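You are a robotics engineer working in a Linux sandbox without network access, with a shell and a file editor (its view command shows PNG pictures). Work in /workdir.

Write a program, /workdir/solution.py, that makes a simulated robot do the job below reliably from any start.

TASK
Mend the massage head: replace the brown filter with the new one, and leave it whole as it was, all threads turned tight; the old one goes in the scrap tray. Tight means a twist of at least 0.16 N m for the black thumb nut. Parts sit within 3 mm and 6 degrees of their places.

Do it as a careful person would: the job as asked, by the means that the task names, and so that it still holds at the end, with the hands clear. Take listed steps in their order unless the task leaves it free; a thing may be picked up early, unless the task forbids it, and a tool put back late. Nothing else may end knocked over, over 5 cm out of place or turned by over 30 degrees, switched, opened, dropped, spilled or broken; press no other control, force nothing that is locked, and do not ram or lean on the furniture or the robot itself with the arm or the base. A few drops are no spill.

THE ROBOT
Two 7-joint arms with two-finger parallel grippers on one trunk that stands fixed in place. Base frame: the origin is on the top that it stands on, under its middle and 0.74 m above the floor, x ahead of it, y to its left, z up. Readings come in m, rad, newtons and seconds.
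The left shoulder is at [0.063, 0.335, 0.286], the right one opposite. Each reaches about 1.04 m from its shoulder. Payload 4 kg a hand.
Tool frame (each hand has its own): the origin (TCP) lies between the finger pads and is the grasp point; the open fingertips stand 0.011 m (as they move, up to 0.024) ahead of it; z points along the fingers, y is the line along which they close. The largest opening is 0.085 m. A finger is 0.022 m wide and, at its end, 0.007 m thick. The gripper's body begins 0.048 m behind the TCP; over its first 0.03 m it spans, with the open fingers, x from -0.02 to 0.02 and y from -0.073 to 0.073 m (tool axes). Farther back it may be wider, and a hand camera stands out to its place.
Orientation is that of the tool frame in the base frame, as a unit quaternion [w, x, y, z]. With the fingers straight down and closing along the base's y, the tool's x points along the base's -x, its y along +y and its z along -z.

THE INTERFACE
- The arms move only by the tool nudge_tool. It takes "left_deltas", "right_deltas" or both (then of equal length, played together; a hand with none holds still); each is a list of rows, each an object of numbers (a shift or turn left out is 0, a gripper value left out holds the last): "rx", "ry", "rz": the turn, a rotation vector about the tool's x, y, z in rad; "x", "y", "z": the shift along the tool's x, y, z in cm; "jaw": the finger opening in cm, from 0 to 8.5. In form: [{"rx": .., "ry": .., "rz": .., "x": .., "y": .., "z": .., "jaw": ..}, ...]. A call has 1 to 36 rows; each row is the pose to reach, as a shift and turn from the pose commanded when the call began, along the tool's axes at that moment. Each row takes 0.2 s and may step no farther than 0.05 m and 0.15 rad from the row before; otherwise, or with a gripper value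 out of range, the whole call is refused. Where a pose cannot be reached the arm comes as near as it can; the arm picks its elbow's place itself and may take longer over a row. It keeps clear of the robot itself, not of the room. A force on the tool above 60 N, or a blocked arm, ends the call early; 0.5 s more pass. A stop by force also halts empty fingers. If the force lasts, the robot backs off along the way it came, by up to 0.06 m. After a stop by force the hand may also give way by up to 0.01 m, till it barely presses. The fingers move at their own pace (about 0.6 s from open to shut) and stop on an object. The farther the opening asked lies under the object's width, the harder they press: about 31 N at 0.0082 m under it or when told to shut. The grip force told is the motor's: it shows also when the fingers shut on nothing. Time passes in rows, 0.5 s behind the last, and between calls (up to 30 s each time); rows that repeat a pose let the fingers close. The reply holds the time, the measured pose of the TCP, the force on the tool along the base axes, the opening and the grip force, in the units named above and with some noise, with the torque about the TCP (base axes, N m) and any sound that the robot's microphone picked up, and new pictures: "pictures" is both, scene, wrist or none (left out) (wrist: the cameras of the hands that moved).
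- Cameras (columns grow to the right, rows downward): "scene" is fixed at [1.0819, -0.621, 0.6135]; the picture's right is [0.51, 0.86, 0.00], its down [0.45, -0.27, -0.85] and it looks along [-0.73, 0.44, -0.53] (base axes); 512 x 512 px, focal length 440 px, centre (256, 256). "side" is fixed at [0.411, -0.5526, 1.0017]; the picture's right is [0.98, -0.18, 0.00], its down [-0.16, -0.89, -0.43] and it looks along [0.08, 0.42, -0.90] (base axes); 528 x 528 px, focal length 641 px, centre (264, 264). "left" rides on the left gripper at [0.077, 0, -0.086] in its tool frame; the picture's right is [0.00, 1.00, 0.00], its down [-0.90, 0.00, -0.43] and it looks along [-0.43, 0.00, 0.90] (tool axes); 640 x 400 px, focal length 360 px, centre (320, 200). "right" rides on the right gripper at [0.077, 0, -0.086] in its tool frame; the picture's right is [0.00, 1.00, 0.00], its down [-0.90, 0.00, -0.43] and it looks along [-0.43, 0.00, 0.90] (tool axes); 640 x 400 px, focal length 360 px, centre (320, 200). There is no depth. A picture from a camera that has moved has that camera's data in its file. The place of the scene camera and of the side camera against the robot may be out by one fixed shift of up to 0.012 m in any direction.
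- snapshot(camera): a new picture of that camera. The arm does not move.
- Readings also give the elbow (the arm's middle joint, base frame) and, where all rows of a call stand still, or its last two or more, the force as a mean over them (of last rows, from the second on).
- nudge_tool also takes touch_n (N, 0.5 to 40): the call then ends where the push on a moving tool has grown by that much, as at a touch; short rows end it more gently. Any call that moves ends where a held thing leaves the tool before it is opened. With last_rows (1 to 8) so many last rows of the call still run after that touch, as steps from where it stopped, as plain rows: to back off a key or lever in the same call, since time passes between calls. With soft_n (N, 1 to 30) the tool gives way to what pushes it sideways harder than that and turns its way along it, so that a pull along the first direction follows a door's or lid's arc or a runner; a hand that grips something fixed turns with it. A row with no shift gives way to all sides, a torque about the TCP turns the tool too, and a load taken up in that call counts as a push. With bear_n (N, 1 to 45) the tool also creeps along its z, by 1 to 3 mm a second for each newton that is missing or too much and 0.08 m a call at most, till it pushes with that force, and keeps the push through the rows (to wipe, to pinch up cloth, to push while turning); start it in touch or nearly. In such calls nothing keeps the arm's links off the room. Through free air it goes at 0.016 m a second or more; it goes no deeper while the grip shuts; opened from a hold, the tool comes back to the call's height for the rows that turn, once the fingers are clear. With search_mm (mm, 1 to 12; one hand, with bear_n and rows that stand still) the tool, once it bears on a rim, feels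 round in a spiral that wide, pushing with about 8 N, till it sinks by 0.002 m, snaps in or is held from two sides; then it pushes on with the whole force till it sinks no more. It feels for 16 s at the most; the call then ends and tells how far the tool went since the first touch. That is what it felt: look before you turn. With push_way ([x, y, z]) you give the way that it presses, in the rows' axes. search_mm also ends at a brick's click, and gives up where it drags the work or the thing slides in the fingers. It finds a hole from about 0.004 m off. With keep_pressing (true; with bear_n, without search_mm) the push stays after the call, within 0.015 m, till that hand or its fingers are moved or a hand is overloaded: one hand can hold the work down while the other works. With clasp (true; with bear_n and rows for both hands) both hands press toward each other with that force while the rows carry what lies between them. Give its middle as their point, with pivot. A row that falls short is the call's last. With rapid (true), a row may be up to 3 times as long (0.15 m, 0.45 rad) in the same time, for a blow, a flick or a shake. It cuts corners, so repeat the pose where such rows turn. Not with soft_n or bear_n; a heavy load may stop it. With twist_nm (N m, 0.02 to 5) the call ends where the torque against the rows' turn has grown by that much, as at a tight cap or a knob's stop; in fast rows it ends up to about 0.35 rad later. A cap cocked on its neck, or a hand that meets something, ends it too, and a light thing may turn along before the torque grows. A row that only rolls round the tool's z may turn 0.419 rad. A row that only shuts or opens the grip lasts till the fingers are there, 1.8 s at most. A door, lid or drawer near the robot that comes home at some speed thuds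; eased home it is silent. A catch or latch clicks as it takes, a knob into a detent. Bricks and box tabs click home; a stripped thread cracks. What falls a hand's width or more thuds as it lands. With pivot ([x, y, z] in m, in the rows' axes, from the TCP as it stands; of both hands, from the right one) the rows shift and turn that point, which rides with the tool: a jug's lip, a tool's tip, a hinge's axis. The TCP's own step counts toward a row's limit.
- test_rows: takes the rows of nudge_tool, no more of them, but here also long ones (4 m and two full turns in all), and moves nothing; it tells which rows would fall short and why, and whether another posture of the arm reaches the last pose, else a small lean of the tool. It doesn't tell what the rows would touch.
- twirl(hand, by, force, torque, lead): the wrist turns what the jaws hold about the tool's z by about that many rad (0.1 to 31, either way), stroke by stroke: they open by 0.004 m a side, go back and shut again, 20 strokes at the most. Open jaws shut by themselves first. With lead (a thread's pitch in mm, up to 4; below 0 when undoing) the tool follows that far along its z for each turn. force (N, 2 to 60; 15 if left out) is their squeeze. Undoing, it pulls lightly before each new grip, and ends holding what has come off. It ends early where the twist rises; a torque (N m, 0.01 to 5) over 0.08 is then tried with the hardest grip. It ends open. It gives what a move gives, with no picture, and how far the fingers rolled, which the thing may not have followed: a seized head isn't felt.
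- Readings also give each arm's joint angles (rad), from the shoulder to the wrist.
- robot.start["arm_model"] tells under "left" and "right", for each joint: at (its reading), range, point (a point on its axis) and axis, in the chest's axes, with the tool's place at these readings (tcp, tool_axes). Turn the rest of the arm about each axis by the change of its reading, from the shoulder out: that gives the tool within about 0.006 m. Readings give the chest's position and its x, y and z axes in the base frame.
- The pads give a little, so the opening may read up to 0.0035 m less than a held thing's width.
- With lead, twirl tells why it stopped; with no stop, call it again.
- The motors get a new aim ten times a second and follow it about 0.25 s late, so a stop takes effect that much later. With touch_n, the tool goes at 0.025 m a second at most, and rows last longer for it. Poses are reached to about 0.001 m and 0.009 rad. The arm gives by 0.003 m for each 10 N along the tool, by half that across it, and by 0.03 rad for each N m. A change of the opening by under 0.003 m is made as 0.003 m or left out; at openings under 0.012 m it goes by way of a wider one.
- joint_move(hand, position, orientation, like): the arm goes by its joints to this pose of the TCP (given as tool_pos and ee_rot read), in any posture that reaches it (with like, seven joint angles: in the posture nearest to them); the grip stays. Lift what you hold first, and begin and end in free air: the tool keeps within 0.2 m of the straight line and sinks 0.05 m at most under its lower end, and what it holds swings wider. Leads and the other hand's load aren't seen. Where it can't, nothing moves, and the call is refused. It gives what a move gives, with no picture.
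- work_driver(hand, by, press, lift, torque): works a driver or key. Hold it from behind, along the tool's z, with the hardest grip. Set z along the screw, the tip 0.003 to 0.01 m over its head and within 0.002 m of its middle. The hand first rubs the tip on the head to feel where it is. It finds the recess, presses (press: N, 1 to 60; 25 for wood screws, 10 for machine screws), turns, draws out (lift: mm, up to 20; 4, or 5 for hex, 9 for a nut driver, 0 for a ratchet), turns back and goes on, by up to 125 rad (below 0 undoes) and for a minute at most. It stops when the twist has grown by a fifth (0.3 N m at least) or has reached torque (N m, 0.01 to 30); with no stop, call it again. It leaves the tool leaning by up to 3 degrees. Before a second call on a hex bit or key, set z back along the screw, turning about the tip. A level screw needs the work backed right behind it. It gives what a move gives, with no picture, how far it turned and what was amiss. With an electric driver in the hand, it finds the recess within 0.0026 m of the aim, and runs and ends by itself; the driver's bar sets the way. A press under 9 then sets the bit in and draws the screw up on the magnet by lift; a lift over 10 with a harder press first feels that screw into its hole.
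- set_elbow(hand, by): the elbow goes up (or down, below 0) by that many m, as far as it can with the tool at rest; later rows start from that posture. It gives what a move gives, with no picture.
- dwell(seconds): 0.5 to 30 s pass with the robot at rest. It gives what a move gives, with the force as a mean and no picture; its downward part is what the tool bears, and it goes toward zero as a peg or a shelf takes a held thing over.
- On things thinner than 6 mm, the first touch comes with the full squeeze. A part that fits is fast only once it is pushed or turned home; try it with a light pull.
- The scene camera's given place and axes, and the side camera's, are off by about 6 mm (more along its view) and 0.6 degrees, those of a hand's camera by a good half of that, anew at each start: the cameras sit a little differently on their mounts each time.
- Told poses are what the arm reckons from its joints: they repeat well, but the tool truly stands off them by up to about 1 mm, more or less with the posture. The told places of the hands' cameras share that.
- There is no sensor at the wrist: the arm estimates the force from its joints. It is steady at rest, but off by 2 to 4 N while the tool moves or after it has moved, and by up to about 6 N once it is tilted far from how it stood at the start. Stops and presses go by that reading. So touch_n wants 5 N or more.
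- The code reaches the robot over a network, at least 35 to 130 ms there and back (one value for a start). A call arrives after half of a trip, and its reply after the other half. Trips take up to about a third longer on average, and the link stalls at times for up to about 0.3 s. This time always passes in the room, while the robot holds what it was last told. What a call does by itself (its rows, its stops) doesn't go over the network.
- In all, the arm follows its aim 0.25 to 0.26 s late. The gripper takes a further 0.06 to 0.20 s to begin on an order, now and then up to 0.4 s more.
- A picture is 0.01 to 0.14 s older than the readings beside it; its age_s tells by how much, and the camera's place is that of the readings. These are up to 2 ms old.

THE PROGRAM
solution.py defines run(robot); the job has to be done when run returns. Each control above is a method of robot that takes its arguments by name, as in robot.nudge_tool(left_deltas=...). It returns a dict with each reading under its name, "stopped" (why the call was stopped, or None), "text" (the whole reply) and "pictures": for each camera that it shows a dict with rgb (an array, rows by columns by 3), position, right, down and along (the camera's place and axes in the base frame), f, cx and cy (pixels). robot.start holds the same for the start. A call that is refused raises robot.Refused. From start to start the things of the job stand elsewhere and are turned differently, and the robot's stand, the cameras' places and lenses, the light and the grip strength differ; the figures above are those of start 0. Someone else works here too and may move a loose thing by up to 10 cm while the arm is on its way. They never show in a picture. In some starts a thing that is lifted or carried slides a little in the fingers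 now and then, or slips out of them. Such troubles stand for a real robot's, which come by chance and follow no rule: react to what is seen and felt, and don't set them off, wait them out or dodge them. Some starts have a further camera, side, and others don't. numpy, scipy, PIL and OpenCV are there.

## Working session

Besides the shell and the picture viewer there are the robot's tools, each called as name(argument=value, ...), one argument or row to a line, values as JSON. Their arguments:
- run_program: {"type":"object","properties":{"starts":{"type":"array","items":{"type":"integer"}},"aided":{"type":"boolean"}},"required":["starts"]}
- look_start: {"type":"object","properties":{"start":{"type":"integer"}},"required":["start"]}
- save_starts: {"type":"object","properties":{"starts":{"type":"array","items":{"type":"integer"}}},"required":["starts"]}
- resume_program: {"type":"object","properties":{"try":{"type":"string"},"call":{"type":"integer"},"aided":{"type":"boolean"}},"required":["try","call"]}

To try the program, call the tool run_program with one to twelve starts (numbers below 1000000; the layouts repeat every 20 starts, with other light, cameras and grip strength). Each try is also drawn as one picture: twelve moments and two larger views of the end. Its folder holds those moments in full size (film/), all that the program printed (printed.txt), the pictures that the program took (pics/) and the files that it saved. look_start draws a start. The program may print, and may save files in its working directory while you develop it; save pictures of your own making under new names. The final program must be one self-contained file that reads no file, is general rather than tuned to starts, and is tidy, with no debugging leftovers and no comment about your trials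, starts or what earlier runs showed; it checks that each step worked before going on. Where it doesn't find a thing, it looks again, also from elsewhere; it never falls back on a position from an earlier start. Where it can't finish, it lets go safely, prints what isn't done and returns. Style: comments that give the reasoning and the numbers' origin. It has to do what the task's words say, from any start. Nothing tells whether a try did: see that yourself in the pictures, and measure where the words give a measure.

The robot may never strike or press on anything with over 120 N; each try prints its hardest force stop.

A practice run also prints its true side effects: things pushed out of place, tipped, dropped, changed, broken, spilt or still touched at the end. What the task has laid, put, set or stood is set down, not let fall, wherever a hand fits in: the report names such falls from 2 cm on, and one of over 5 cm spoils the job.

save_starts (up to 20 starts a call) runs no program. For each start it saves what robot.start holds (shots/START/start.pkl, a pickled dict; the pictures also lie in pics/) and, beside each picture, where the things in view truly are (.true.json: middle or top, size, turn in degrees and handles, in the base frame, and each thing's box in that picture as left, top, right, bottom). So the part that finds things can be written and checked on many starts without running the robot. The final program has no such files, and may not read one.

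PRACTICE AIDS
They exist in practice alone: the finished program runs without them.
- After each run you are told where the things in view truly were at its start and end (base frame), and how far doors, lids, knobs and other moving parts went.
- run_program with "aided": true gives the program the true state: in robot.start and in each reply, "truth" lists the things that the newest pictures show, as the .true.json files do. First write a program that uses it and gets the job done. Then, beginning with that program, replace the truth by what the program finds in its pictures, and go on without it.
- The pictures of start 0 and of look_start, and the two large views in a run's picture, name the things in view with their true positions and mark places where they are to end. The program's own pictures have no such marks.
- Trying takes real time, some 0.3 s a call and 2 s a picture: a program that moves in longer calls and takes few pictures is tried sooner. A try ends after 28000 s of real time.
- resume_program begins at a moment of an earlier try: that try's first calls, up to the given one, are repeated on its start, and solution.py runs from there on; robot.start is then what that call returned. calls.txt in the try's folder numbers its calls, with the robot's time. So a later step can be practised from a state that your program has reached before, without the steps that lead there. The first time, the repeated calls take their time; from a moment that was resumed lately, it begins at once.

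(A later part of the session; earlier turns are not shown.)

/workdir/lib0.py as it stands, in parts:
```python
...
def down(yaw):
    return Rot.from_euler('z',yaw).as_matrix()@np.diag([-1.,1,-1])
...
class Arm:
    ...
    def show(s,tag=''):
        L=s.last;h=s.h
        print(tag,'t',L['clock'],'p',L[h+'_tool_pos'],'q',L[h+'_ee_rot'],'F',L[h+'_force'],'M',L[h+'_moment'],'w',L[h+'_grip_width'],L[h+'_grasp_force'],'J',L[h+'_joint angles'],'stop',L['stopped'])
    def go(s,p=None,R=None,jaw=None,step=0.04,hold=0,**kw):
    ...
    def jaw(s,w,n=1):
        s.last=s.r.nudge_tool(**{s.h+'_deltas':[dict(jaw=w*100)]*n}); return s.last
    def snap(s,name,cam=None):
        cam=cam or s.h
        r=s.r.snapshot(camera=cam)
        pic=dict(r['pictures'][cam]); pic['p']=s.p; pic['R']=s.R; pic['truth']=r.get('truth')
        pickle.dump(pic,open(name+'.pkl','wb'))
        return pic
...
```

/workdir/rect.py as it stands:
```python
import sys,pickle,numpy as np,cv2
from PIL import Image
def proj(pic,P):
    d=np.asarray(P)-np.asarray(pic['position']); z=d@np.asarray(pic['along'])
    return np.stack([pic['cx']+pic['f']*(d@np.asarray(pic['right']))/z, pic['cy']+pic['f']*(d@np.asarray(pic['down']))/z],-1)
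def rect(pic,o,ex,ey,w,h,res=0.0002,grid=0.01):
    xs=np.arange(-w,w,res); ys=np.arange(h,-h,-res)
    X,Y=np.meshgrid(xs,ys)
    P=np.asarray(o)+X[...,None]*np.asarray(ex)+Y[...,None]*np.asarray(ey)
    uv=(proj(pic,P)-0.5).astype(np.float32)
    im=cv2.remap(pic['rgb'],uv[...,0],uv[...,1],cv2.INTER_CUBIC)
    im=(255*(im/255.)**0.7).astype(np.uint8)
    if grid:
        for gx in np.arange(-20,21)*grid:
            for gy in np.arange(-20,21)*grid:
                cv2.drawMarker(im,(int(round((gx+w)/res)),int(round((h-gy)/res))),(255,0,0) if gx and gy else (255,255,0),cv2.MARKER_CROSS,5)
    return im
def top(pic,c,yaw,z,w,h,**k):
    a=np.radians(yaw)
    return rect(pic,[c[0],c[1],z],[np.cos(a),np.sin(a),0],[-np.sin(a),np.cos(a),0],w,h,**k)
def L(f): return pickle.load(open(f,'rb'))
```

View /workdir/tmp/a.png

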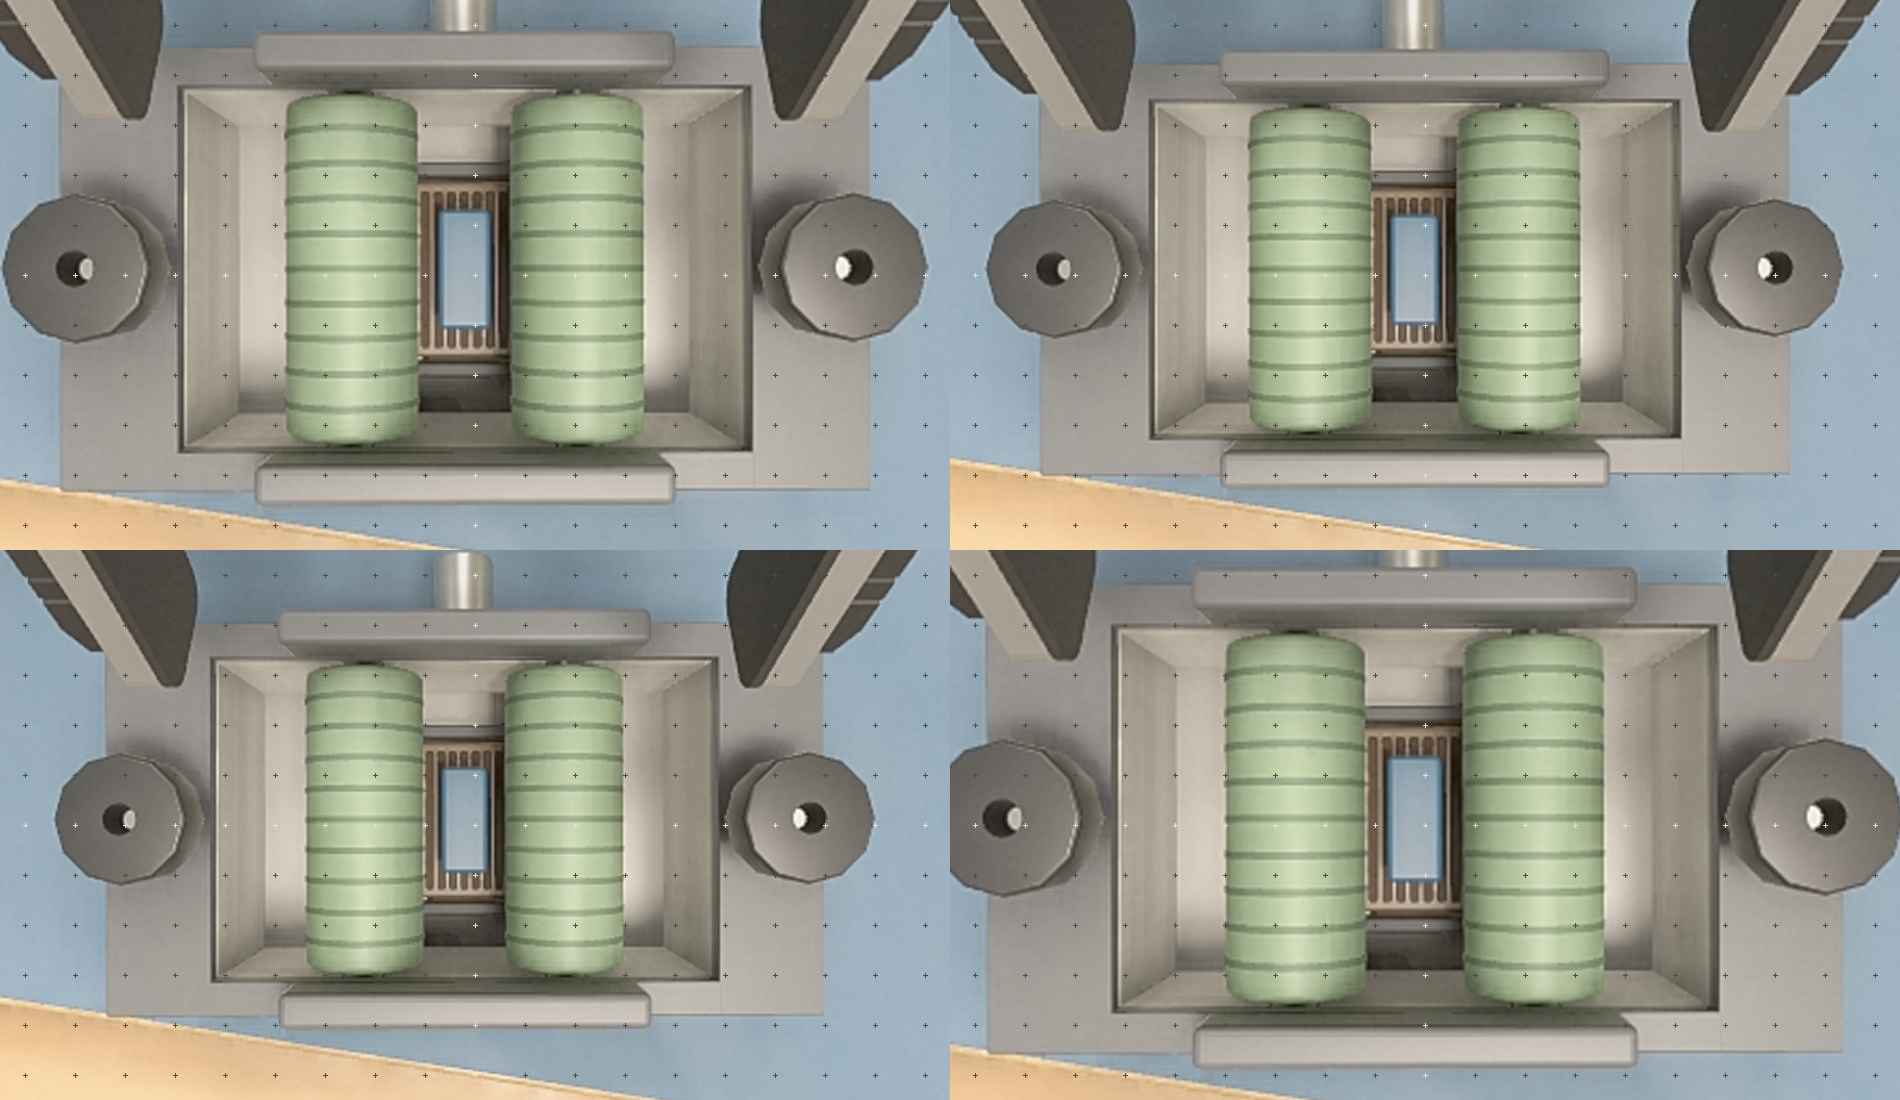

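View /workdir/tmp/b.png

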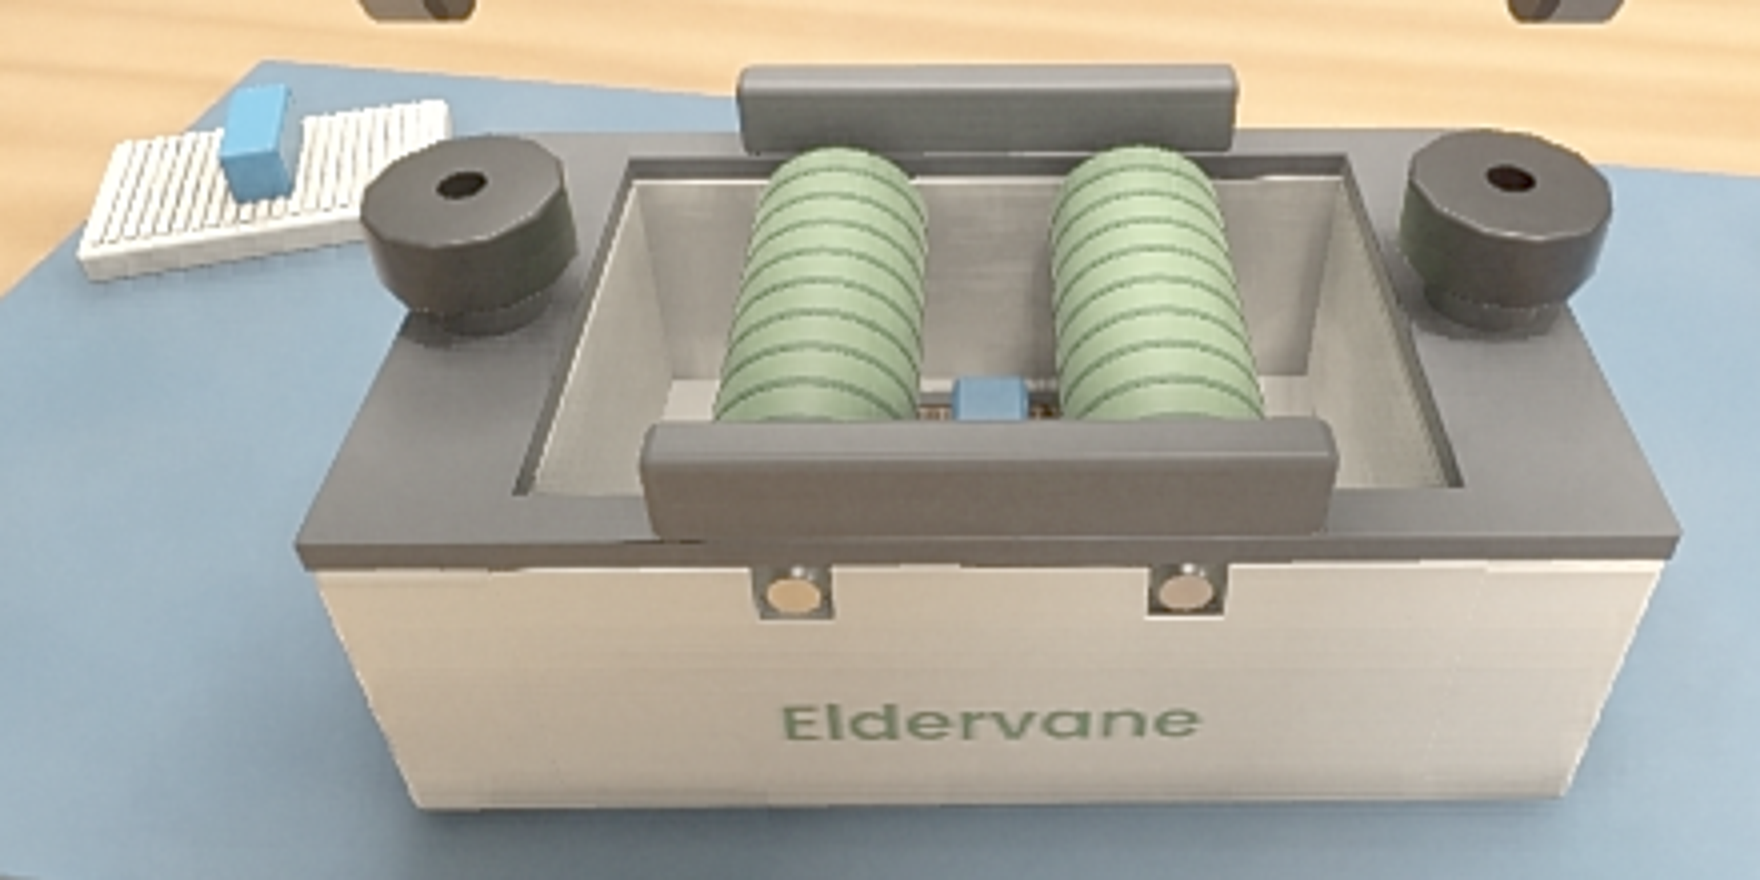

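```bash
cd /workdir; python3 -c "
from rect import *
import glob
from scipy.spatial.transform import Rotation as Rot
np.set_printoptions(precision=4,suppress=True)
for f in sorted(glob.glob('runs/002_start0/*.pkl')):
    p=L(f); C=np.array([p['right'],p['down'],p['along']]).T
    print(f[-9:],p['R'].T@(p['position']-p['p']), C.T@(p['p']-p['position']),(p['R'].T@C)[:,2],(p['R'].T@C)[:,0])
for s in range(17):
    d=L(f'shots/{s}/start.pkl'); o=[]
    for h in('left','right'):
        p=d['pictures'][h];C=np.array([p['right'],p['down'],p['along']]).T
        o+=[C.T@(d[h+'_tool_pos']-p['position']),p['f'],p['rgb'].shape]
    print(s,*o,d['pictures']['scene']['f'])
"
cat lib0.py > solution.py; cat >> solution.py <<'E'
def tr(pic):
    for t in pic['truth']:
        if 'centre' in t and t['name'] not in('service leaflet','service board','scrap tray'): print('    ',t['name'],t['centre'],t['yaw'],t['tilt'])
def extra(r):
    print('   >>',[l for l in r['text'].split('\n') if not l.startswith(('left_','right_','chest','clock'))])
def run(robot):
    L=Arm(robot,'left'); A=Arm(robot,'right')
    L.go([0.4,0.1,0.42],down(0))
    y0=np.radians(8)
    n=np.array([0.464,-0.226,0.0935])
    R=down(y0+np.pi/2)
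    q=Rot.from_matrix(R).as_quat()
    A.last=robot.joint_move(hand='right',position=[0.464,-0.226,0.2],orientation=[q[3],q[0],q[1],q[2]],like=[0.26,0.4,0,1.8,0,0.9,-1.0]); A.show('jm'); extra(A.last)
    for k in range(3):
        A.go(n+[0,0,0.03],R,jaw=0.045); A.show('above')
    A.snap('a0')
    A.go(n,R); A.show('at')
    A.go(n,R); A.show('at')
    A.snap('a1')
    A.jaw(0.02); A.show('grip');extra(A.last)
    tr(A.snap('a2'))
    for k in range(4):
        A.last=robot.twirl(hand='right',by=-3.14,force=30,lead=-1.0); A.show('twirl'); extra(A.last)
        tr(A.snap(f'b{k}'))
    print(A.last.keys())
E
```

```text
head0.pkl [ 0.0763  0.0014 -0.0855] [-0.0014  0.0321  0.1101] [-0.4305  0.0003  0.9026] [-0.0009  1.     -0.0007]
head1.pkl [ 0.0763  0.0013 -0.0856] [-0.0012  0.0319  0.1102] [-0.4316 -0.0007  0.9021] [-0.0002  1.0001  0.0006]
head2.pkl [ 0.0764  0.0013 -0.0858] [-0.0014  0.0321  0.1104] [-0.4302  0.0007  0.9028] [-0.0006  1.     -0.0011]
head3.pkl [ 0.0772  0.0017 -0.0853] [-0.0016  0.0329  0.1102] [-0.4309 -0.0012  0.9024] [0.0016 1.     0.0021]
head4.pkl [ 0.0763  0.0015 -0.0859] [-0.0014  0.0321  0.1103] [-0.4291 -0.0014  0.9033] [-0.      1.      0.0015]
head5.pkl [ 0.0764  0.0011 -0.0856] [-0.0011  0.0321  0.1102] [-0.4309 -0.0005  0.9024] [0.0005 1.0001 0.0008]
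head6.pkl [ 0.0767  0.0014 -0.0855] [-0.0013  0.0323  0.1102] [-0.431  -0.0013  0.9023] [-0.0003  1.      0.0012]
head7.pkl [ 0.0764  0.0021 -0.0856] [-0.0019  0.0326  0.1101] [-0.4265 -0.0022  0.9045] [-0.0021  1.      0.0014]
head8.pkl [ 0.0769  0.0015 -0.0857] [-0.0016  0.0325  0.1104] [-0.4302  0.0012  0.9027] [-0.0014  1.     -0.0018]
leaf0.pkl [ 0.0766 -0.0002 -0.0861] [0.0004 0.0319 0.1107] [-0.4315 -0.0015  0.9022] [-0.0006  1.      0.0014]
leaf1.pkl [ 0.0767 -0.0004 -0.0858] [0.0002 0.032  0.1105] [-0.4329  0.0011  0.9014] [ 0.0018  1.     -0.0004]
leaf2.pkl [ 0.0765 -0.0001 -0.0863] [0.0004 0.032  0.1108] [-0.4297 -0.0024  0.903 ] [-0.0019  1.      0.0018]
leaf3.pkl [ 0.0762 -0.0004 -0.0863] [0.0002 0.0318 0.1106] [-0.4293  0.0017  0.9031] [ 0.0012  1.     -0.0014]
leaf4.pkl [ 0.0764 -0.0004 -0.0862] [0.0003 0.0319 0.1107] [-0.4304  0.001   0.9026] [-0.0006  1.     -0.0014]
0 [-0.      0.032   0.1106] 360.2 (400, 640, 3) [-0.0014  0.032   0.1105] 360.2 (400, 640, 3) 439.6
1 [0.0001 0.0317 0.1105] 360.2 (400, 640, 3) [-0.0015  0.0324  0.11  ] 360.2 (400, 640, 3) 703.4
2 [0.0001 0.0316 0.1105] 360.2 (400, 640, 3) [-0.0014  0.0322  0.1106] 360.2 (400, 640, 3) 670.6
3 [0.0003 0.0323 0.1104] 360.2 (400, 640, 3) [-0.0011  0.0324  0.1103] 360.2 (400, 640, 3) 691.3
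4 [-0.0001  0.032   0.1105] 360.2 (400, 640, 3) [-0.0016  0.0324  0.1103] 360.2 (400, 640, 3) 703.4
5 [0.     0.0319 0.1103] 360.2 (400, 640, 3) [-0.0016  0.0324  0.1101] 360.2 (400, 640, 3) 449.8
6 [0.0002 0.0323 0.1106] 360.2 (400, 640, 3) [-0.0013  0.0321  0.1101] 360.2 (400, 640, 3) 674.4
7 [0.0001 0.032  0.1105] 360.2 (400, 640, 3) [-0.0018  0.032   0.1103] 360.2 (400, 640, 3) 506.0
8 [0.0001 0.0318 0.1106] 360.2 (400, 640, 3) [-0.0013  0.0321  0.1101] 360.2 (400, 640, 3) 703.4
9 [0.0004 0.0317 0.1105] 360.2 (400, 640, 3) [-0.0011  0.0321  0.1104] 360.2 (400, 640, 3) 703.4
10 [0.0002 0.0319 0.1106] 360.2 (400, 640, 3) [-0.0012  0.0322  0.1102] 360.2 (400, 640, 3) 427.2
11 [0.0001 0.0319 0.1107] 360.2 (400, 640, 3) [-0.0018  0.0322  0.1101] 360.2 (400, 640, 3) 481.7
12 [0.0001 0.0319 0.1105] 360.2 (400, 640, 3) [-0.0011  0.0324  0.1106] 360.2 (400, 640, 3) 419.3
13 [-0.      0.0319  0.1105] 360.2 (400, 640, 3) [-0.0011  0.0321  0.1105] 360.2 (400, 640, 3) 191.8
14 [0.0002 0.0322 0.1106] 360.2 (400, 640, 3) [-0.0011  0.0324  0.1101] 360.2 (400, 640, 3) 471.8
15 [0.0001 0.0317 0.1107] 360.2 (400, 640, 3) [-0.0014  0.0322  0.1099] 360.2 (400, 640, 3) 482.3
16 [0.0005 0.0321 0.1105] 360.2 (400, 640, 3) [-0.001   0.0323  0.1101] 360.2 (400, 640, 3) 703.4
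```

run_program(
  starts=[0],
  aided=true,
)

```text
start 0: the program ran to its end; ended at 104 s after 19 calls; force stops 0; side effects: none; picture: runs/003_start0/film.png
truly, at the start (base frame, m): massage head middle [0.393, -0.223, 0.043], turned 8.0 degrees; new filter middle [0.224, -0.153, 0.019], turned 23.0 degrees; green roller middle [0.371, -0.239, 0.055], turned 8.0 degrees; green roller middle [0.419, -0.233, 0.055], turned 8.0 degrees; grey sealing frame middle [0.395, -0.236, 0.069], turned 8.0 degrees; black thumb nut middle [0.326, -0.246, 0.075], turned 8.0 degrees; black thumb nut middle [0.464, -0.226, 0.075], turned 8.0 degrees; brown filter middle [0.395, -0.236, 0.027], turned 8.0 degrees; scrap tray top [0.631, -0.162, 0.012], turned -1.0 degrees; service board middle [0.44, -0.204, 0.004], turned -1.0 degrees; scrap tray middle [0.631, -0.162, 0.019], turned -1.0 degrees; service leaflet middle [0.445, 0.284, 0.133], turned -1.0 degrees
truly, at the end (base frame, m): massage head middle [0.504, -0.283, 0.043], turned 139.0 degrees; new filter middle [0.224, -0.153, 0.019], turned 23.0 degrees; green roller middle [0.53, -0.29, 0.054], turned 139.0 degrees; green roller middle [0.494, -0.258, 0.054], turned 139.0 degrees; grey sealing frame middle [0.513, -0.273, 0.069], turned 139.0 degrees; black thumb nut middle [0.566, -0.319, 0.075], turned 139.0 degrees; black thumb nut middle [0.46, -0.228, 0.077], turned 74.0 degrees; brown filter middle [0.513, -0.275, 0.027], turned 139.0 degrees; scrap tray top [0.631, -0.162, 0.012], turned -1.0 degrees; service board middle [0.44, -0.204, 0.004], turned -1.0 degrees; scrap tray middle [0.631, -0.162, 0.019], turned -1.0 degrees; service leaflet middle [0.445, 0.284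, 0.133], turned -1.0 degrees
ck thumb nut [0.566, -0.32, 0.075] 139.0 0
     black thumb nut [0.461, -0.227, 0.075] -104.0 0
     brown filter [0.513, -0.275, 0.027] 139.0 0
twirl t 44.0 p [0.4589, -0.2293, 0.0949] q [-0.001, -0.327, 0.945, -0.002] F [0.1, -0.3, -0.7] M [0.01, -0.01, 0.1] w 0.0389 0.2 J [-0.408, 0.815, -1.047, 1.902, 0.873, 0.972, 2.751] stop None
   >> ['fingers rolled: -3.142', 'strokes: 2']
     massage head [0.505, -0.283, 0.043] 139.0 0
     new filter [0.224, -0.153, 0.019] 23.0 0
     green roller [0.531, -0.29, 0.054] 139.0 9
     green roller [0.495, -0.258, 0.054] 138.0 9
     grey sealing frame [0.514, -0.274, 0.069] 139.0 0
     black thumb nut [0.566, -0.32, 0.075] 139.0 0
     black thumb nut [0.461, -0.227, 0.076] 76.0 0
     brown filter [0.514, -0.275, 0.027] 139.0 0
twirl t 74.0 p [0.4597, -0.2282, 0.0958] q [-0.001, -0.326, 0.945, -0.005] F [-1.0, -0.4, 0.0] M [0.02, -0.25, 0.04] w 0.0389 0.2 J [-0.398, 0.81, -1.04, 1.899, 0.869, 0.972, 2.749] stop None
   >> ['fingers rolled: -3.142', 'strokes: 3']
     massage head [0.504, -0.283, 0.043] 139.0 0
     new filter [0.224, -0.153, 0.019] 23.0 0
     green roller [0.53, -0.29, 0.054] 139.0 9
     green roller [0.494, -0.258, 0.054] 139.0 9
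     grey sealing frame [0.513, -0.274, 0.069] 139.0 0
     black thumb nut [0.566, -0.319, 0.075] 139.0 0
     black thumb nut [0.46, -0.228, 0.076] -105.0 0
     brown filter [0.513, -0.275, 0.027] 139.0 0
twirl t 103.8 p [0.4596, -0.2281, 0.0961] q [0.002, -0.326, 0.945, -0.005] F [-0.4, -2.4, -2.2] M [0.36, -0.12, -0.02] w 0.0389 0.1 J [-0.396, 0.803, -1.035, 1.904, 0.869, 0.963, 2.747] stop None
   >> ['fingers rolled: -3.142', 'strokes: 3']
     massage head [0.504, -0.283, 0.043] 139.0 0
     new filter [0.224, -0.153, 0.019] 23.0 0
     green roller [0.53, -0.29, 0.054] 139.0 9
     green roller [0.494, -0.258, 0.054] 139.0 9
     grey sealing frame [0.513, -0.273, 0.069] 139.0 0
     black thumb nut [0.566, -0.319, 0.075] 139.0 0
     black thumb nut [0.46, -0.228, 0.077] 74.0 0
     brown filter [0.513, -0.275, 0.027] 139.0 0
dict_keys(['stopped', 'text', 'clock', 'left_tool_pos', 'left_ee_rot', 'left_force', 'left_mean force', 'left_moment', 'left_grip_width', 'left_grasp_force', 'left_joint angles', 'left_elbow', 'right_tool_pos', 'right_ee_rot', 'right_force', 'right_mean force', 'right_moment', 'right_grip_width', 'right_grasp_force', 'right_joint angles', 'right_elbow', 'chest position', 'chest axes', 'fingers rolled', 'strokes', 'truth', 'pictures'])
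```

```bash
cd /workdir; head -32 runs/003_start0/printed.txt | cut -c1-300; cat runs/003_start0/calls.txt | cut -c1-200
```

```text
jm t 4.9 p [0.4639, -0.2259, 0.1997] q [-0.002, 0.755, -0.655, 0.0] F [-1.3, -0.2, 0.3] M [0.19, -0.33, 0.12] w 0.0851 0.2 J [0.553, 0.379, 0.414, 1.784, -0.178, 1.012, -1.501] stop None
   >> []
above t 5.9 p [0.464, -0.2262, 0.1233] q [0.001, 0.755, -0.655, -0.001] F [-1.1, -1.4, -0.3] M [0.1, -0.24, 0.2] w 0.0452 0.1 J [0.513, 0.503, 0.374, 1.887, -0.248, 0.801, -1.438] stop None
above t 6.7 p [0.4639, -0.2264, 0.1239] q [0.001, 0.755, -0.655, -0.001] F [-1.3, -1.7, -0.3] M [0.14, -0.29, 0.22] w 0.0452 0.2 J [0.513, 0.501, 0.374, 1.888, -0.248, 0.799, -1.438] stop None
above t 7.4 p [0.464, -0.2263, 0.124] q [0.0, 0.752, -0.659, 0.0] F [-0.8, -1.5, -0.3] M [0.12, -0.23, 0.17] w 0.0452 0.1 J [0.515, 0.501, 0.375, 1.888, -0.25, 0.799, -1.445] stop None
at t 8.2 p [0.4636, -0.2255, 0.0928] q [0.0, 0.755, -0.655, 0.004] F [-0.4, 0.2, 0.6] M [-0.02, -0.2, 0.11] w 0.0452 0.0 J [0.503, 0.555, 0.353, 1.927, -0.278, 0.703, -1.417] stop None
at t 9.0 p [0.4646, -0.2261, 0.0941] q [0.001, 0.755, -0.655, 0.0] F [-0.9, -1.0, -1.0] M [0.01, -0.09, 0.04] w 0.0452 0.0 J [0.494, 0.557, 0.349, 1.916, -0.279, 0.717, -1.41] stop None
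grip t 10.7 p [0.4645, -0.226, 0.0943] q [0.001, 0.755, -0.655, 0.0] F [-0.8, -1.5, -0.5] M [0.09, 0.0, 0.02] w 0.0268 18.0 J [0.494, 0.557, 0.349, 1.918, -0.279, 0.716, -1.41] stop None
   >> ["right joints allow a turn about the tool's z of: [2.443, -5.76]"]
     massage head [0.394, -0.223, 0.043] 8.0 0
     new filter [0.224, -0.153, 0.019] 23.0 0
     green roller [0.371, -0.239, 0.054] 8.0 9
     green roller [0.418, -0.233, 0.054] 8.0 9
     grey sealing frame [0.395, -0.236, 0.069] 8.0 0
     black thumb nut [0.326, -0.246, 0.075] 8.0 0
     black thumb nut [0.465, -0.226, 0.075] 8.0 0
     brown filter [0.395, -0.236, 0.027] 8.0 0
twirl t 32.2 p [0.4631, -0.2261, 0.0943] q [-0.003, 0.946, 0.325, -0.001] F [0.8, 0.1, -0.8] M [0.02, -0.02, 0.02] w 0.0396 0.0 J [0.087, 0.559, -0.225, 1.904, 0.178, 0.702, 0.244] stop None
   >> ['fingers rolled: -3.142', 'strokes: 3']
     massage head [0.505, -0.283, 0.043] 139.0 0
     new filter [0.224, -0.153, 0.019] 23.0 0
     green roller [0.53, -0.29, 0.054] 139.0 9
     green roller [0.495, -0.258, 0.054] 138.0 9
     grey sealing frame [0.514, -0.274, 0.069] 139.0 0
     black thumb nut [0.566, -0.32, 0.075] 139.0 0
     black thumb nut [0.461, -0.227, 0.075] -104.0 0
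     brown filter [0.513, -0.275, 0.027] 139.0 0
twirl t 44.0 p [0.4589, -0.2293, 0.0949] q [-0.001, -0.327, 0.945, -0.002] F [0.1, -0.3, -0.7] M [0.01, -0.01, 0.1] w 0.0389 0.2 J [-0.408, 0.815, -1.047, 1.902, 0.873, 0.972, 2.751] stop None
   >> ['fingers rolled: -3.142', 'strokes: 2']
     massage head [0.505, -0.283, 0.043] 139.0 0
     new filter [0.224, -0.153, 0.019] 23.0 0
     green roller [0.531, -0.29, 0.054] 139.0 9
1 1.7 s nudge_tool
2 4.9 s joint_move
3 5.9 s nudge_tool
4 6.7 s nudge_tool
5 7.4 s nudge_tool
6 7.5 s snapshot
7 8.2 s nudge_tool
8 9.0 s nudge_tool
9 9.1 s snapshot
10 10.7 s nudge_tool
11 10.8 s snapshot
12 32.2 s twirl
13 32.2 s snapshot
14 44.0 s twirl
15 44.0 s snapshot
16 74.0 s twirl
17 74.0 s snapshot
18 103.8 s twirl
19 103.8 s snapshot
```

View /workdir/runs/003_start0/film.png

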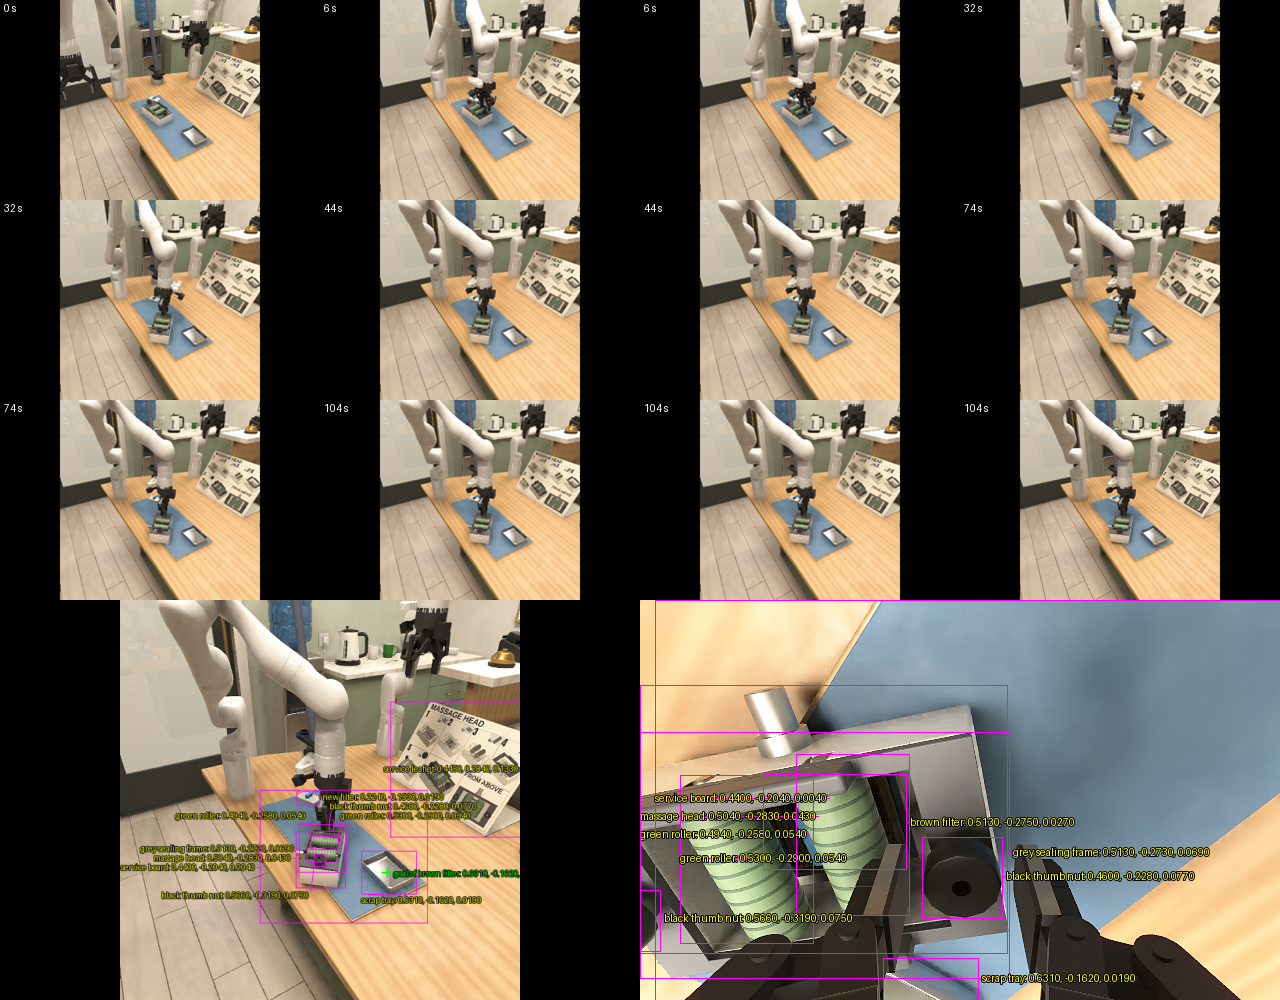

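```bash
cd /workdir; cat >> lib0.py <<'E'
def tr(pic,only=None):
    for t in pic['truth']:
        if 'centre' in t and t['name'] not in('service leaflet','service board','scrap tray') and (only is None or any(o in t['name'] for o in only)): print('    ',t['name'],t['centre'],t['yaw'],t['tilt'])
def extra(r):
    print('   >>',[l for l in r['text'].split('\n') if not l.startswith(('left_','right_','chest','clock'))])
class Kin:
    def __init__(s,start,hand):
        m=start['arm_model'][hand]; s.at=np.array(m['at']); s.rng=np.array(m['range'])
        c=np.array(start['chest position'])
        s.pt=np.array(m['point'])+c; s.ax=np.array(m['axis']); s.ax/=np.linalg.norm(s.ax,axis=1)[:,None]
        s.tcp=np.array(m['tcp'])+c; s.R=np.array(m['tool_axes']).T
    def fk(s,q):
        R=np.eye(3); t=np.zeros(3); P=[];A=[]
        for i in range(7):
            P.append(R@s.pt[i]+t); A.append(R@s.ax[i])
            Ri=Rot.from_rotvec(s.ax[i]*(q[i]-s.at[i])).as_matrix()
            t=t+R@(s.pt[i]-Ri@s.pt[i]); R=R@Ri
        return R@s.tcp+t,R@s.R,np.array(P),np.array(A)
    def ik(s,p,R,q7=0):
        az=np.arctan2(*(np.array(p)-s.pt[0])[1::-1])
        q=np.array([az*s.ax[0][2],0.5,0,1.6,0,1.0,q7])
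        for _ in range(60):
            t,Rt,P,A=s.fk(q)
            e=np.r_[p-t,0.3*Rot.from_matrix(R@Rt.T).as_rotvec()]
            if np.linalg.norm(e)<1e-5: break
            J=np.vstack([np.cross(A,t-P).T,0.3*A.T]); J[:,2]=0
            d=J.T@np.linalg.solve(J@J.T+1e-4*np.eye(6),e)
            q=q+d*min(1,0.4/np.abs(d).max())
        return q
def jm(A,K,p,R,q7=0):
    like=K.ik(np.array(p),R,q7); q=Rot.from_matrix(R).as_quat()
    A.last=A.r.joint_move(hand=A.h,position=[float(v) for v in p],orientation=[q[3],q[0],q[1],q[2]],like=like.tolist())
    print('like',like.round(3)); A.show('jm'); extra(A.last)
def roll(A,by,dz=0,step=0.4,**kw):
    n=int(np.ceil(abs(by)/step))
    A.last=A.r.nudge_tool(**{A.h+'_deltas':[dict(rz=by*i/n,z=dz*100*i/n) for i in range(1,n+1)]},**kw)
E
cat lib0.py > solution.py; cat >> solution.py <<'E'
def run(robot):
    L=Arm(robot,'left'); A=Arm(robot,'right'); K=Kin(robot.start,'right')
    L.go([0.4,0.1,0.42],down(0))
    y0=np.radians(8)
    n=np.array([0.464,-0.226,0.0935])
    R=down(y0+np.pi)
    jm(A,K,[0.464,-0.226,0.2],R)
    for by in (1.2,1.2,-1.2,-1.2,-2.4,4.8,-2.4):
        roll(A,by); A.show('roll'); extra(A.last)
    try:
        roll(A,2.4,dz=0.001); A.show('rollz'); extra(A.last)
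    except robot.Refused as e: print(e); roll(A,2.4)
    A.go(n+[0,0,0.03],jaw=0.04); A.show('above')
    A.go(n); A.show('at')
    A.jaw(0.0); A.show('grip');extra(A.last)
    for k in range(5):
        roll(A,-0.15,step=0.03,bear_n=20); A.show('loosen'); extra(A.last)
    tr(A.snap('a2'),['nut','head'])
    A.jaw(0.04); A.show('open')
E
```

```text
(no output)
```

run_program(
  starts=[0],
  aided=true,
)

```text
start 0: the program ran to its end; ended at 39 s after 20 calls; force stops 0; side effects: none; picture: runs/004_start0/film.png
truly, at the start (base frame, m): massage head middle [0.393, -0.223, 0.043], turned 8.0 degrees; new filter middle [0.224, -0.153, 0.019], turned 23.0 degrees; green roller middle [0.371, -0.239, 0.055], turned 8.0 degrees; green roller middle [0.419, -0.233, 0.055], turned 8.0 degrees; grey sealing frame middle [0.395, -0.236, 0.069], turned 8.0 degrees; black thumb nut middle [0.326, -0.246, 0.075], turned 8.0 degrees; black thumb nut middle [0.464, -0.226, 0.075], turned 8.0 degrees; brown filter middle [0.395, -0.236, 0.027], turned 8.0 degrees; scrap tray top [0.631, -0.162, 0.012], turned -1.0 degrees; service board middle [0.44, -0.204, 0.004], turned -1.0 degrees; scrap tray middle [0.631, -0.162, 0.019], turned -1.0 degrees; service leaflet middle [0.445, 0.284, 0.133], turned -1.0 degrees
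truly, at the end (base frame, m): massage head middle [0.394, -0.223, 0.043], turned 8.0 degrees; new filter middle [0.224, -0.153, 0.019], turned 23.0 degrees; green roller middle [0.372, -0.239, 0.054], turned 8.0 degrees; green roller middle [0.42, -0.232, 0.054], turned 8.0 degrees; grey sealing frame middle [0.396, -0.236, 0.069], turned 8.0 degrees; black thumb nut middle [0.326, -0.246, 0.075], turned 8.0 degrees; black thumb nut middle [0.465, -0.226, 0.075], turned 54.0 degrees; brown filter middle [0.395, -0.236, 0.027], turned 8.0 degrees; scrap tray top [0.631, -0.162, 0.012], turned -1.0 degrees; service board middle [0.44, -0.204, 0.004], turned -1.0 degrees; scrap tray middle [0.631, -0.162, 0.019], turned -1.0 degrees; service leaflet middle [0.445, 0.284, 0.133], turned -1.0 degrees
0] M [-0.07, -0.09, 0.15] w 0.0851 0.1 J [1.114, 0.995, 1.738, 1.801, -0.976, 1.581, -1.524] stop None
   >> ["right joints allow a turn about the tool's z of: [1.745, -5.411]"]
above t 27.2 p [0.4634, -0.2274, 0.1237] q [0.0, -0.425, 0.905, 0.001] F [-1.0, 0.1, -0.6] M [0.06, -0.26, 0.22] w 0.0396 0.0 J [1.082, 1.101, 1.63, 1.911, -1.108, 1.471, -1.443] stop None
at t 27.9 p [0.4638, -0.2256, 0.0931] q [-0.001, -0.425, 0.905, 0.002] F [0.5, -1.2, -0.2] M [0.18, -0.02, 0.11] w 0.0396 0.1 J [1.07, 1.143, 1.574, 1.939, -1.168, 1.426, -1.426] stop None
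grip t 29.1 p [0.4641, -0.2257, 0.0935] q [0.0, -0.424, 0.906, 0.001] F [1.5, -1.4, 0.4] M [0.07, -0.02, 0.02] w 0.0265 30.9 J [1.072, 1.141, 1.574, 1.939, -1.168, 1.426, -1.426] stop None
   >> ["right joints allow a turn about the tool's z of: [1.745, -6.283]"]
loosen t 30.6 p [0.4642, -0.2255, 0.0921] q [0.0, -0.492, 0.871, 0.001] F [-4.2, -0.8, 19.2] M [-0.05, 0.09, 0.0] w 0.0259 30.9 J [1.07, 1.124, 1.548, 1.939, -1.157, 1.396, -1.285] stop None
   >> ["right joints allow a turn about the tool's z of: [1.92, -6.283]"]
loosen t 32.2 p [0.4643, -0.2255, 0.0922] q [0.001, -0.555, 0.832, 0.001] F [-4.2, -0.6, 17.7] M [0.08, 0.03, 0.19] w 0.0259 31.3 J [1.066, 1.101, 1.525, 1.941, -1.145, 1.37, -1.147] stop None
   >> ["right joints allow a turn about the tool's z of: [1.92, -6.283]"]
loosen t 33.8 p [0.4643, -0.2255, 0.0922] q [0.001, -0.616, 0.788, 0.002] F [-5.2, 0.5, 19.7] M [-0.04, 0.09, 0.04] w 0.0259 31.1 J [1.063, 1.079, 1.501, 1.941, -1.129, 1.344, -1.007] stop None
   >> ["right joints allow a turn about the tool's z of: [2.094, -6.109]"]
loosen t 35.3 p [0.4643, -0.2256, 0.0922] q [0.002, -0.672, 0.74, 0.002] F [-6.2, 0.5, 21.6] M [0.01, -0.23, 0.16] w 0.0259 30.4 J [1.059, 1.056, 1.475, 1.941, -1.115, 1.316, -0.869] stop None
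   >> ["right joints allow a turn about the tool's z of: [2.269, -6.109]"]
loosen t 36.9 p [0.4644, -0.2256, 0.0921] q [-0.001, 0.727, -0.687, -0.001] F [-6.4, 0.6, 22.2] M [-0.11, -0.03, 0.1] w 0.0259 30.8 J [1.056, 1.033, 1.449, 1.939, -1.098, 1.29, -0.733] stop None
   >> ["right joints allow a turn about the tool's z of: [2.443, -5.934]"]
     massage head [0.394, -0.223, 0.043] 8.0 0
     black thumb nut [0.326, -0.246, 0.075] 8.0 0
     black thumb nut [0.465, -0.226, 0.075] 54.0 0
open t 38.5 p [0.4644, -0.2256, 0.0921] q [-0.001, 0.727, -0.686, -0.001] F [-1.1, 0.3, 0.1] M [-0.06, -0.17, 0.16] w 0.0396 0.1 J [1.056, 1.031, 1.447, 1.939, -1.096, 1.286, -0.733] stop None
```

```bash
cd /workdir; cat runs/004_start0/printed.txt | cut -c1-300 | head -24
```

```text
like [ 0.249  0.37   0.     1.768 -0.     1.004 -0.109]
jm t 8.9 p [0.464, -0.2258, 0.1997] q [0.0, 0.998, 0.068, 0.0] F [0.0, -2.0, -0.2] M [0.21, -0.16, 0.01] w 0.0851 0.2 J [0.234, 0.37, -0.021, 1.768, 0.01, 1.004, -0.122] stop None
   >> []
roll t 10.5 p [0.4642, -0.2253, 0.2001] q [0.0, 0.863, -0.506, -0.001] F [-1.1, 0.0, 0.3] M [0.04, -0.12, 0.03] w 0.0851 0.1 J [0.892, 0.476, 0.925, 1.789, -0.428, 1.091, -0.878] stop None
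   >> ["right joints allow a turn about the tool's z of: [2.967, -5.585]"]
roll t 11.8 p [0.4645, -0.2259, 0.2001] q [0.002, -0.424, 0.905, -0.003] F [-1.4, -0.4, -1.6] M [0.07, -0.33, 0.15] w 0.0851 0.0 J [1.117, 0.995, 1.744, 1.801, -0.974, 1.58, -1.524] stop None
   >> ["right joints allow a turn about the tool's z of: [1.745, -5.411]"]
roll t 13.2 p [0.464, -0.2262, 0.2002] q [0.002, 0.863, -0.505, -0.001] F [0.3, -2.3, -1.5] M [0.25, -0.11, 0.08] w 0.0851 0.1 J [0.887, 0.476, 0.92, 1.787, -0.421, 1.093, -0.878] stop None
   >> ["right joints allow a turn about the tool's z of: [2.967, -5.585]"]
roll t 14.7 p [0.4639, -0.2262, 0.2006] q [-0.002, 0.998, 0.071, 0.001] F [-1.1, -0.7, -0.1] M [0.0, -0.3, 0.07] w 0.0851 0.0 J [0.246, 0.367, -0.002, 1.77, -0.003, 1.002, -0.105] stop None
   >> ["right joints allow a turn about the tool's z of: [4.014, -4.363]"]
roll t 17.0 p [0.4643, -0.2266, 0.2002] q [0.001, 0.296, 0.955, 0.001] F [-0.4, -0.7, -0.2] M [0.08, -0.23, 0.15] w 0.0851 0.0 J [-0.531, 1.079, -1.714, 1.744, 1.063, 1.611, 1.279] stop None
   >> ["right joints allow a turn about the tool's z of: [5.236, -1.92]"]
roll t 21.0 p [0.4642, -0.2251, 0.2001] q [0.0, -0.427, 0.904, 0.001] F [-0.9, -1.6, -0.1] M [0.03, -0.12, 0.15] w 0.0851 0.0 J [1.112, 0.991, 1.738, 1.798, -0.972, 1.585, -1.52] stop None
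   >> ["right joints allow a turn about the tool's z of: [1.745, -5.411]"]
roll t 23.4 p [0.464, -0.2264, 0.2002] q [-0.001, 0.997, 0.071, 0.003] F [0.3, -1.1, 0.2] M [0.17, -0.15, -0.02] w 0.0851 0.2 J [0.241, 0.367, -0.009, 1.773, 0.002, 0.998, -0.108] stop None
   >> ["right joints allow a turn about the tool's z of: [4.014, -4.363]"]
rollz t 25.7 p [0.4643, -0.2253, 0.1984] q [0.001, -0.424, 0.906, 0.0] F [-0.9, 0.0, -2.0] M [-0.07, -0.09, 0.15] w 0.0851 0.1 J [1.114, 0.995, 1.738, 1.801, -0.976, 1.581, -1.524] stop None
   >> ["right joints allow a turn about the tool's z of: [1.745, -5.411]"]
above t 27.2 p [0.4634, -0.2274, 0.1237] q [0.0, -0.425, 0.905, 0.001] F [-1.0, 0.1, -0.6] M [0.06, -0.26, 0.22] w 0.0396 0.0 J [1.082, 1.101, 1.63, 1.911, -1.108, 1.471, -1.443] stop None
at t 27.9 p [0.4638, -0.2256, 0.0931] q [-0.001, -0.425, 0.905, 0.002] F [0.5, -1.2, -0.2] M [0.18, -0.02, 0.11] w 0.0396 0.1 J [1.07, 1.143, 1.574, 1.939, -1.168, 1.426, -1.426] stop None
grip t 29.1 p [0.4641, -0.2257, 0.0935] q [0.0, -0.424, 0.906, 0.001] F [1.5, -1.4, 0.4] M [0.07, -0.02, 0.02] w 0.0265 30.9 J [1.072, 1.141, 1.574, 1.939, -1.168, 1.426, -1.426] stop None
   >> ["right joints allow a turn about the tool's z of: [1.745, -6.283]"]
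loosen t 30.6 p [0.4642, -0.2255, 0.0921] q [0.0, -0.492, 0.871, 0.001] F [-4.2, -0.8, 19.2] M [-0.05, 0.09, 0.0] w 0.0259 30.9 J [1.07, 1.124, 1.548, 1.939, -1.157, 1.396, -1.285] stop None
```

```bash
cd /workdir; cat lib0.py > solution.py; cat >> solution.py <<'E'
def run(robot):
    L=Arm(robot,'left'); A=Arm(robot,'right'); K=Kin(robot.start,'right')
    L.go([0.4,0.1,0.42],down(0))
    y0=np.radians(8)
    n=np.array([0.464,-0.226,0.0935])
    R=down(y0+np.pi)
    jm(A,K,[0.464,-0.226,0.2],R)
    for name,kw in [('small',dict(step=0.04)),('soft',dict(soft_n=30)),('twist',dict(twist_nm=2)),('touch',dict(touch_n=20)),('rapid',dict(rapid=True))]:
        for by in (1.2,-1.2):
            try: roll(A,by,**kw); A.show(name)
            except robot.Refused as e: print(name,e)
    jm(A,K,[0.464,-0.226,0.14],down(y0+np.pi-2.7),-2.7)
    A.go(n+[0,0,0.03],jaw=0.04); A.show('above')
    A.go(n); A.show('at')
    A.jaw(0.0); A.show('grip');extra(A.last)
    roll(A,-0.6,step=0.1,bear_n=20); A.show('loosen'); extra(A.last)
    roll(A,-4.8,bear_n=4); A.show('turn'); extra(A.last)
    tr(A.snap('a2'),['nut','head'])
    for k in range(2):
        A.jaw(0.04); A.show('open')
        jm(A,K,A.p.tolist(),down(y0+np.pi-2.7),-2.7)
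        A.jaw(0.0); A.show('grip')
        roll(A,-5.4,bear_n=4); A.show('turn'); extra(A.last)
        tr(A.snap('a2'),['nut','head'])
    A.jaw(0.04); A.show('open')
    roll(A,5.4); A.show('plain')
    A.jaw(0.0); A.show('grip')
    roll(A,-5.4,dz=-0.001); A.show('plain')
    tr(A.snap('a2'),['nut','head'])
E
```

```text
(no output)
```

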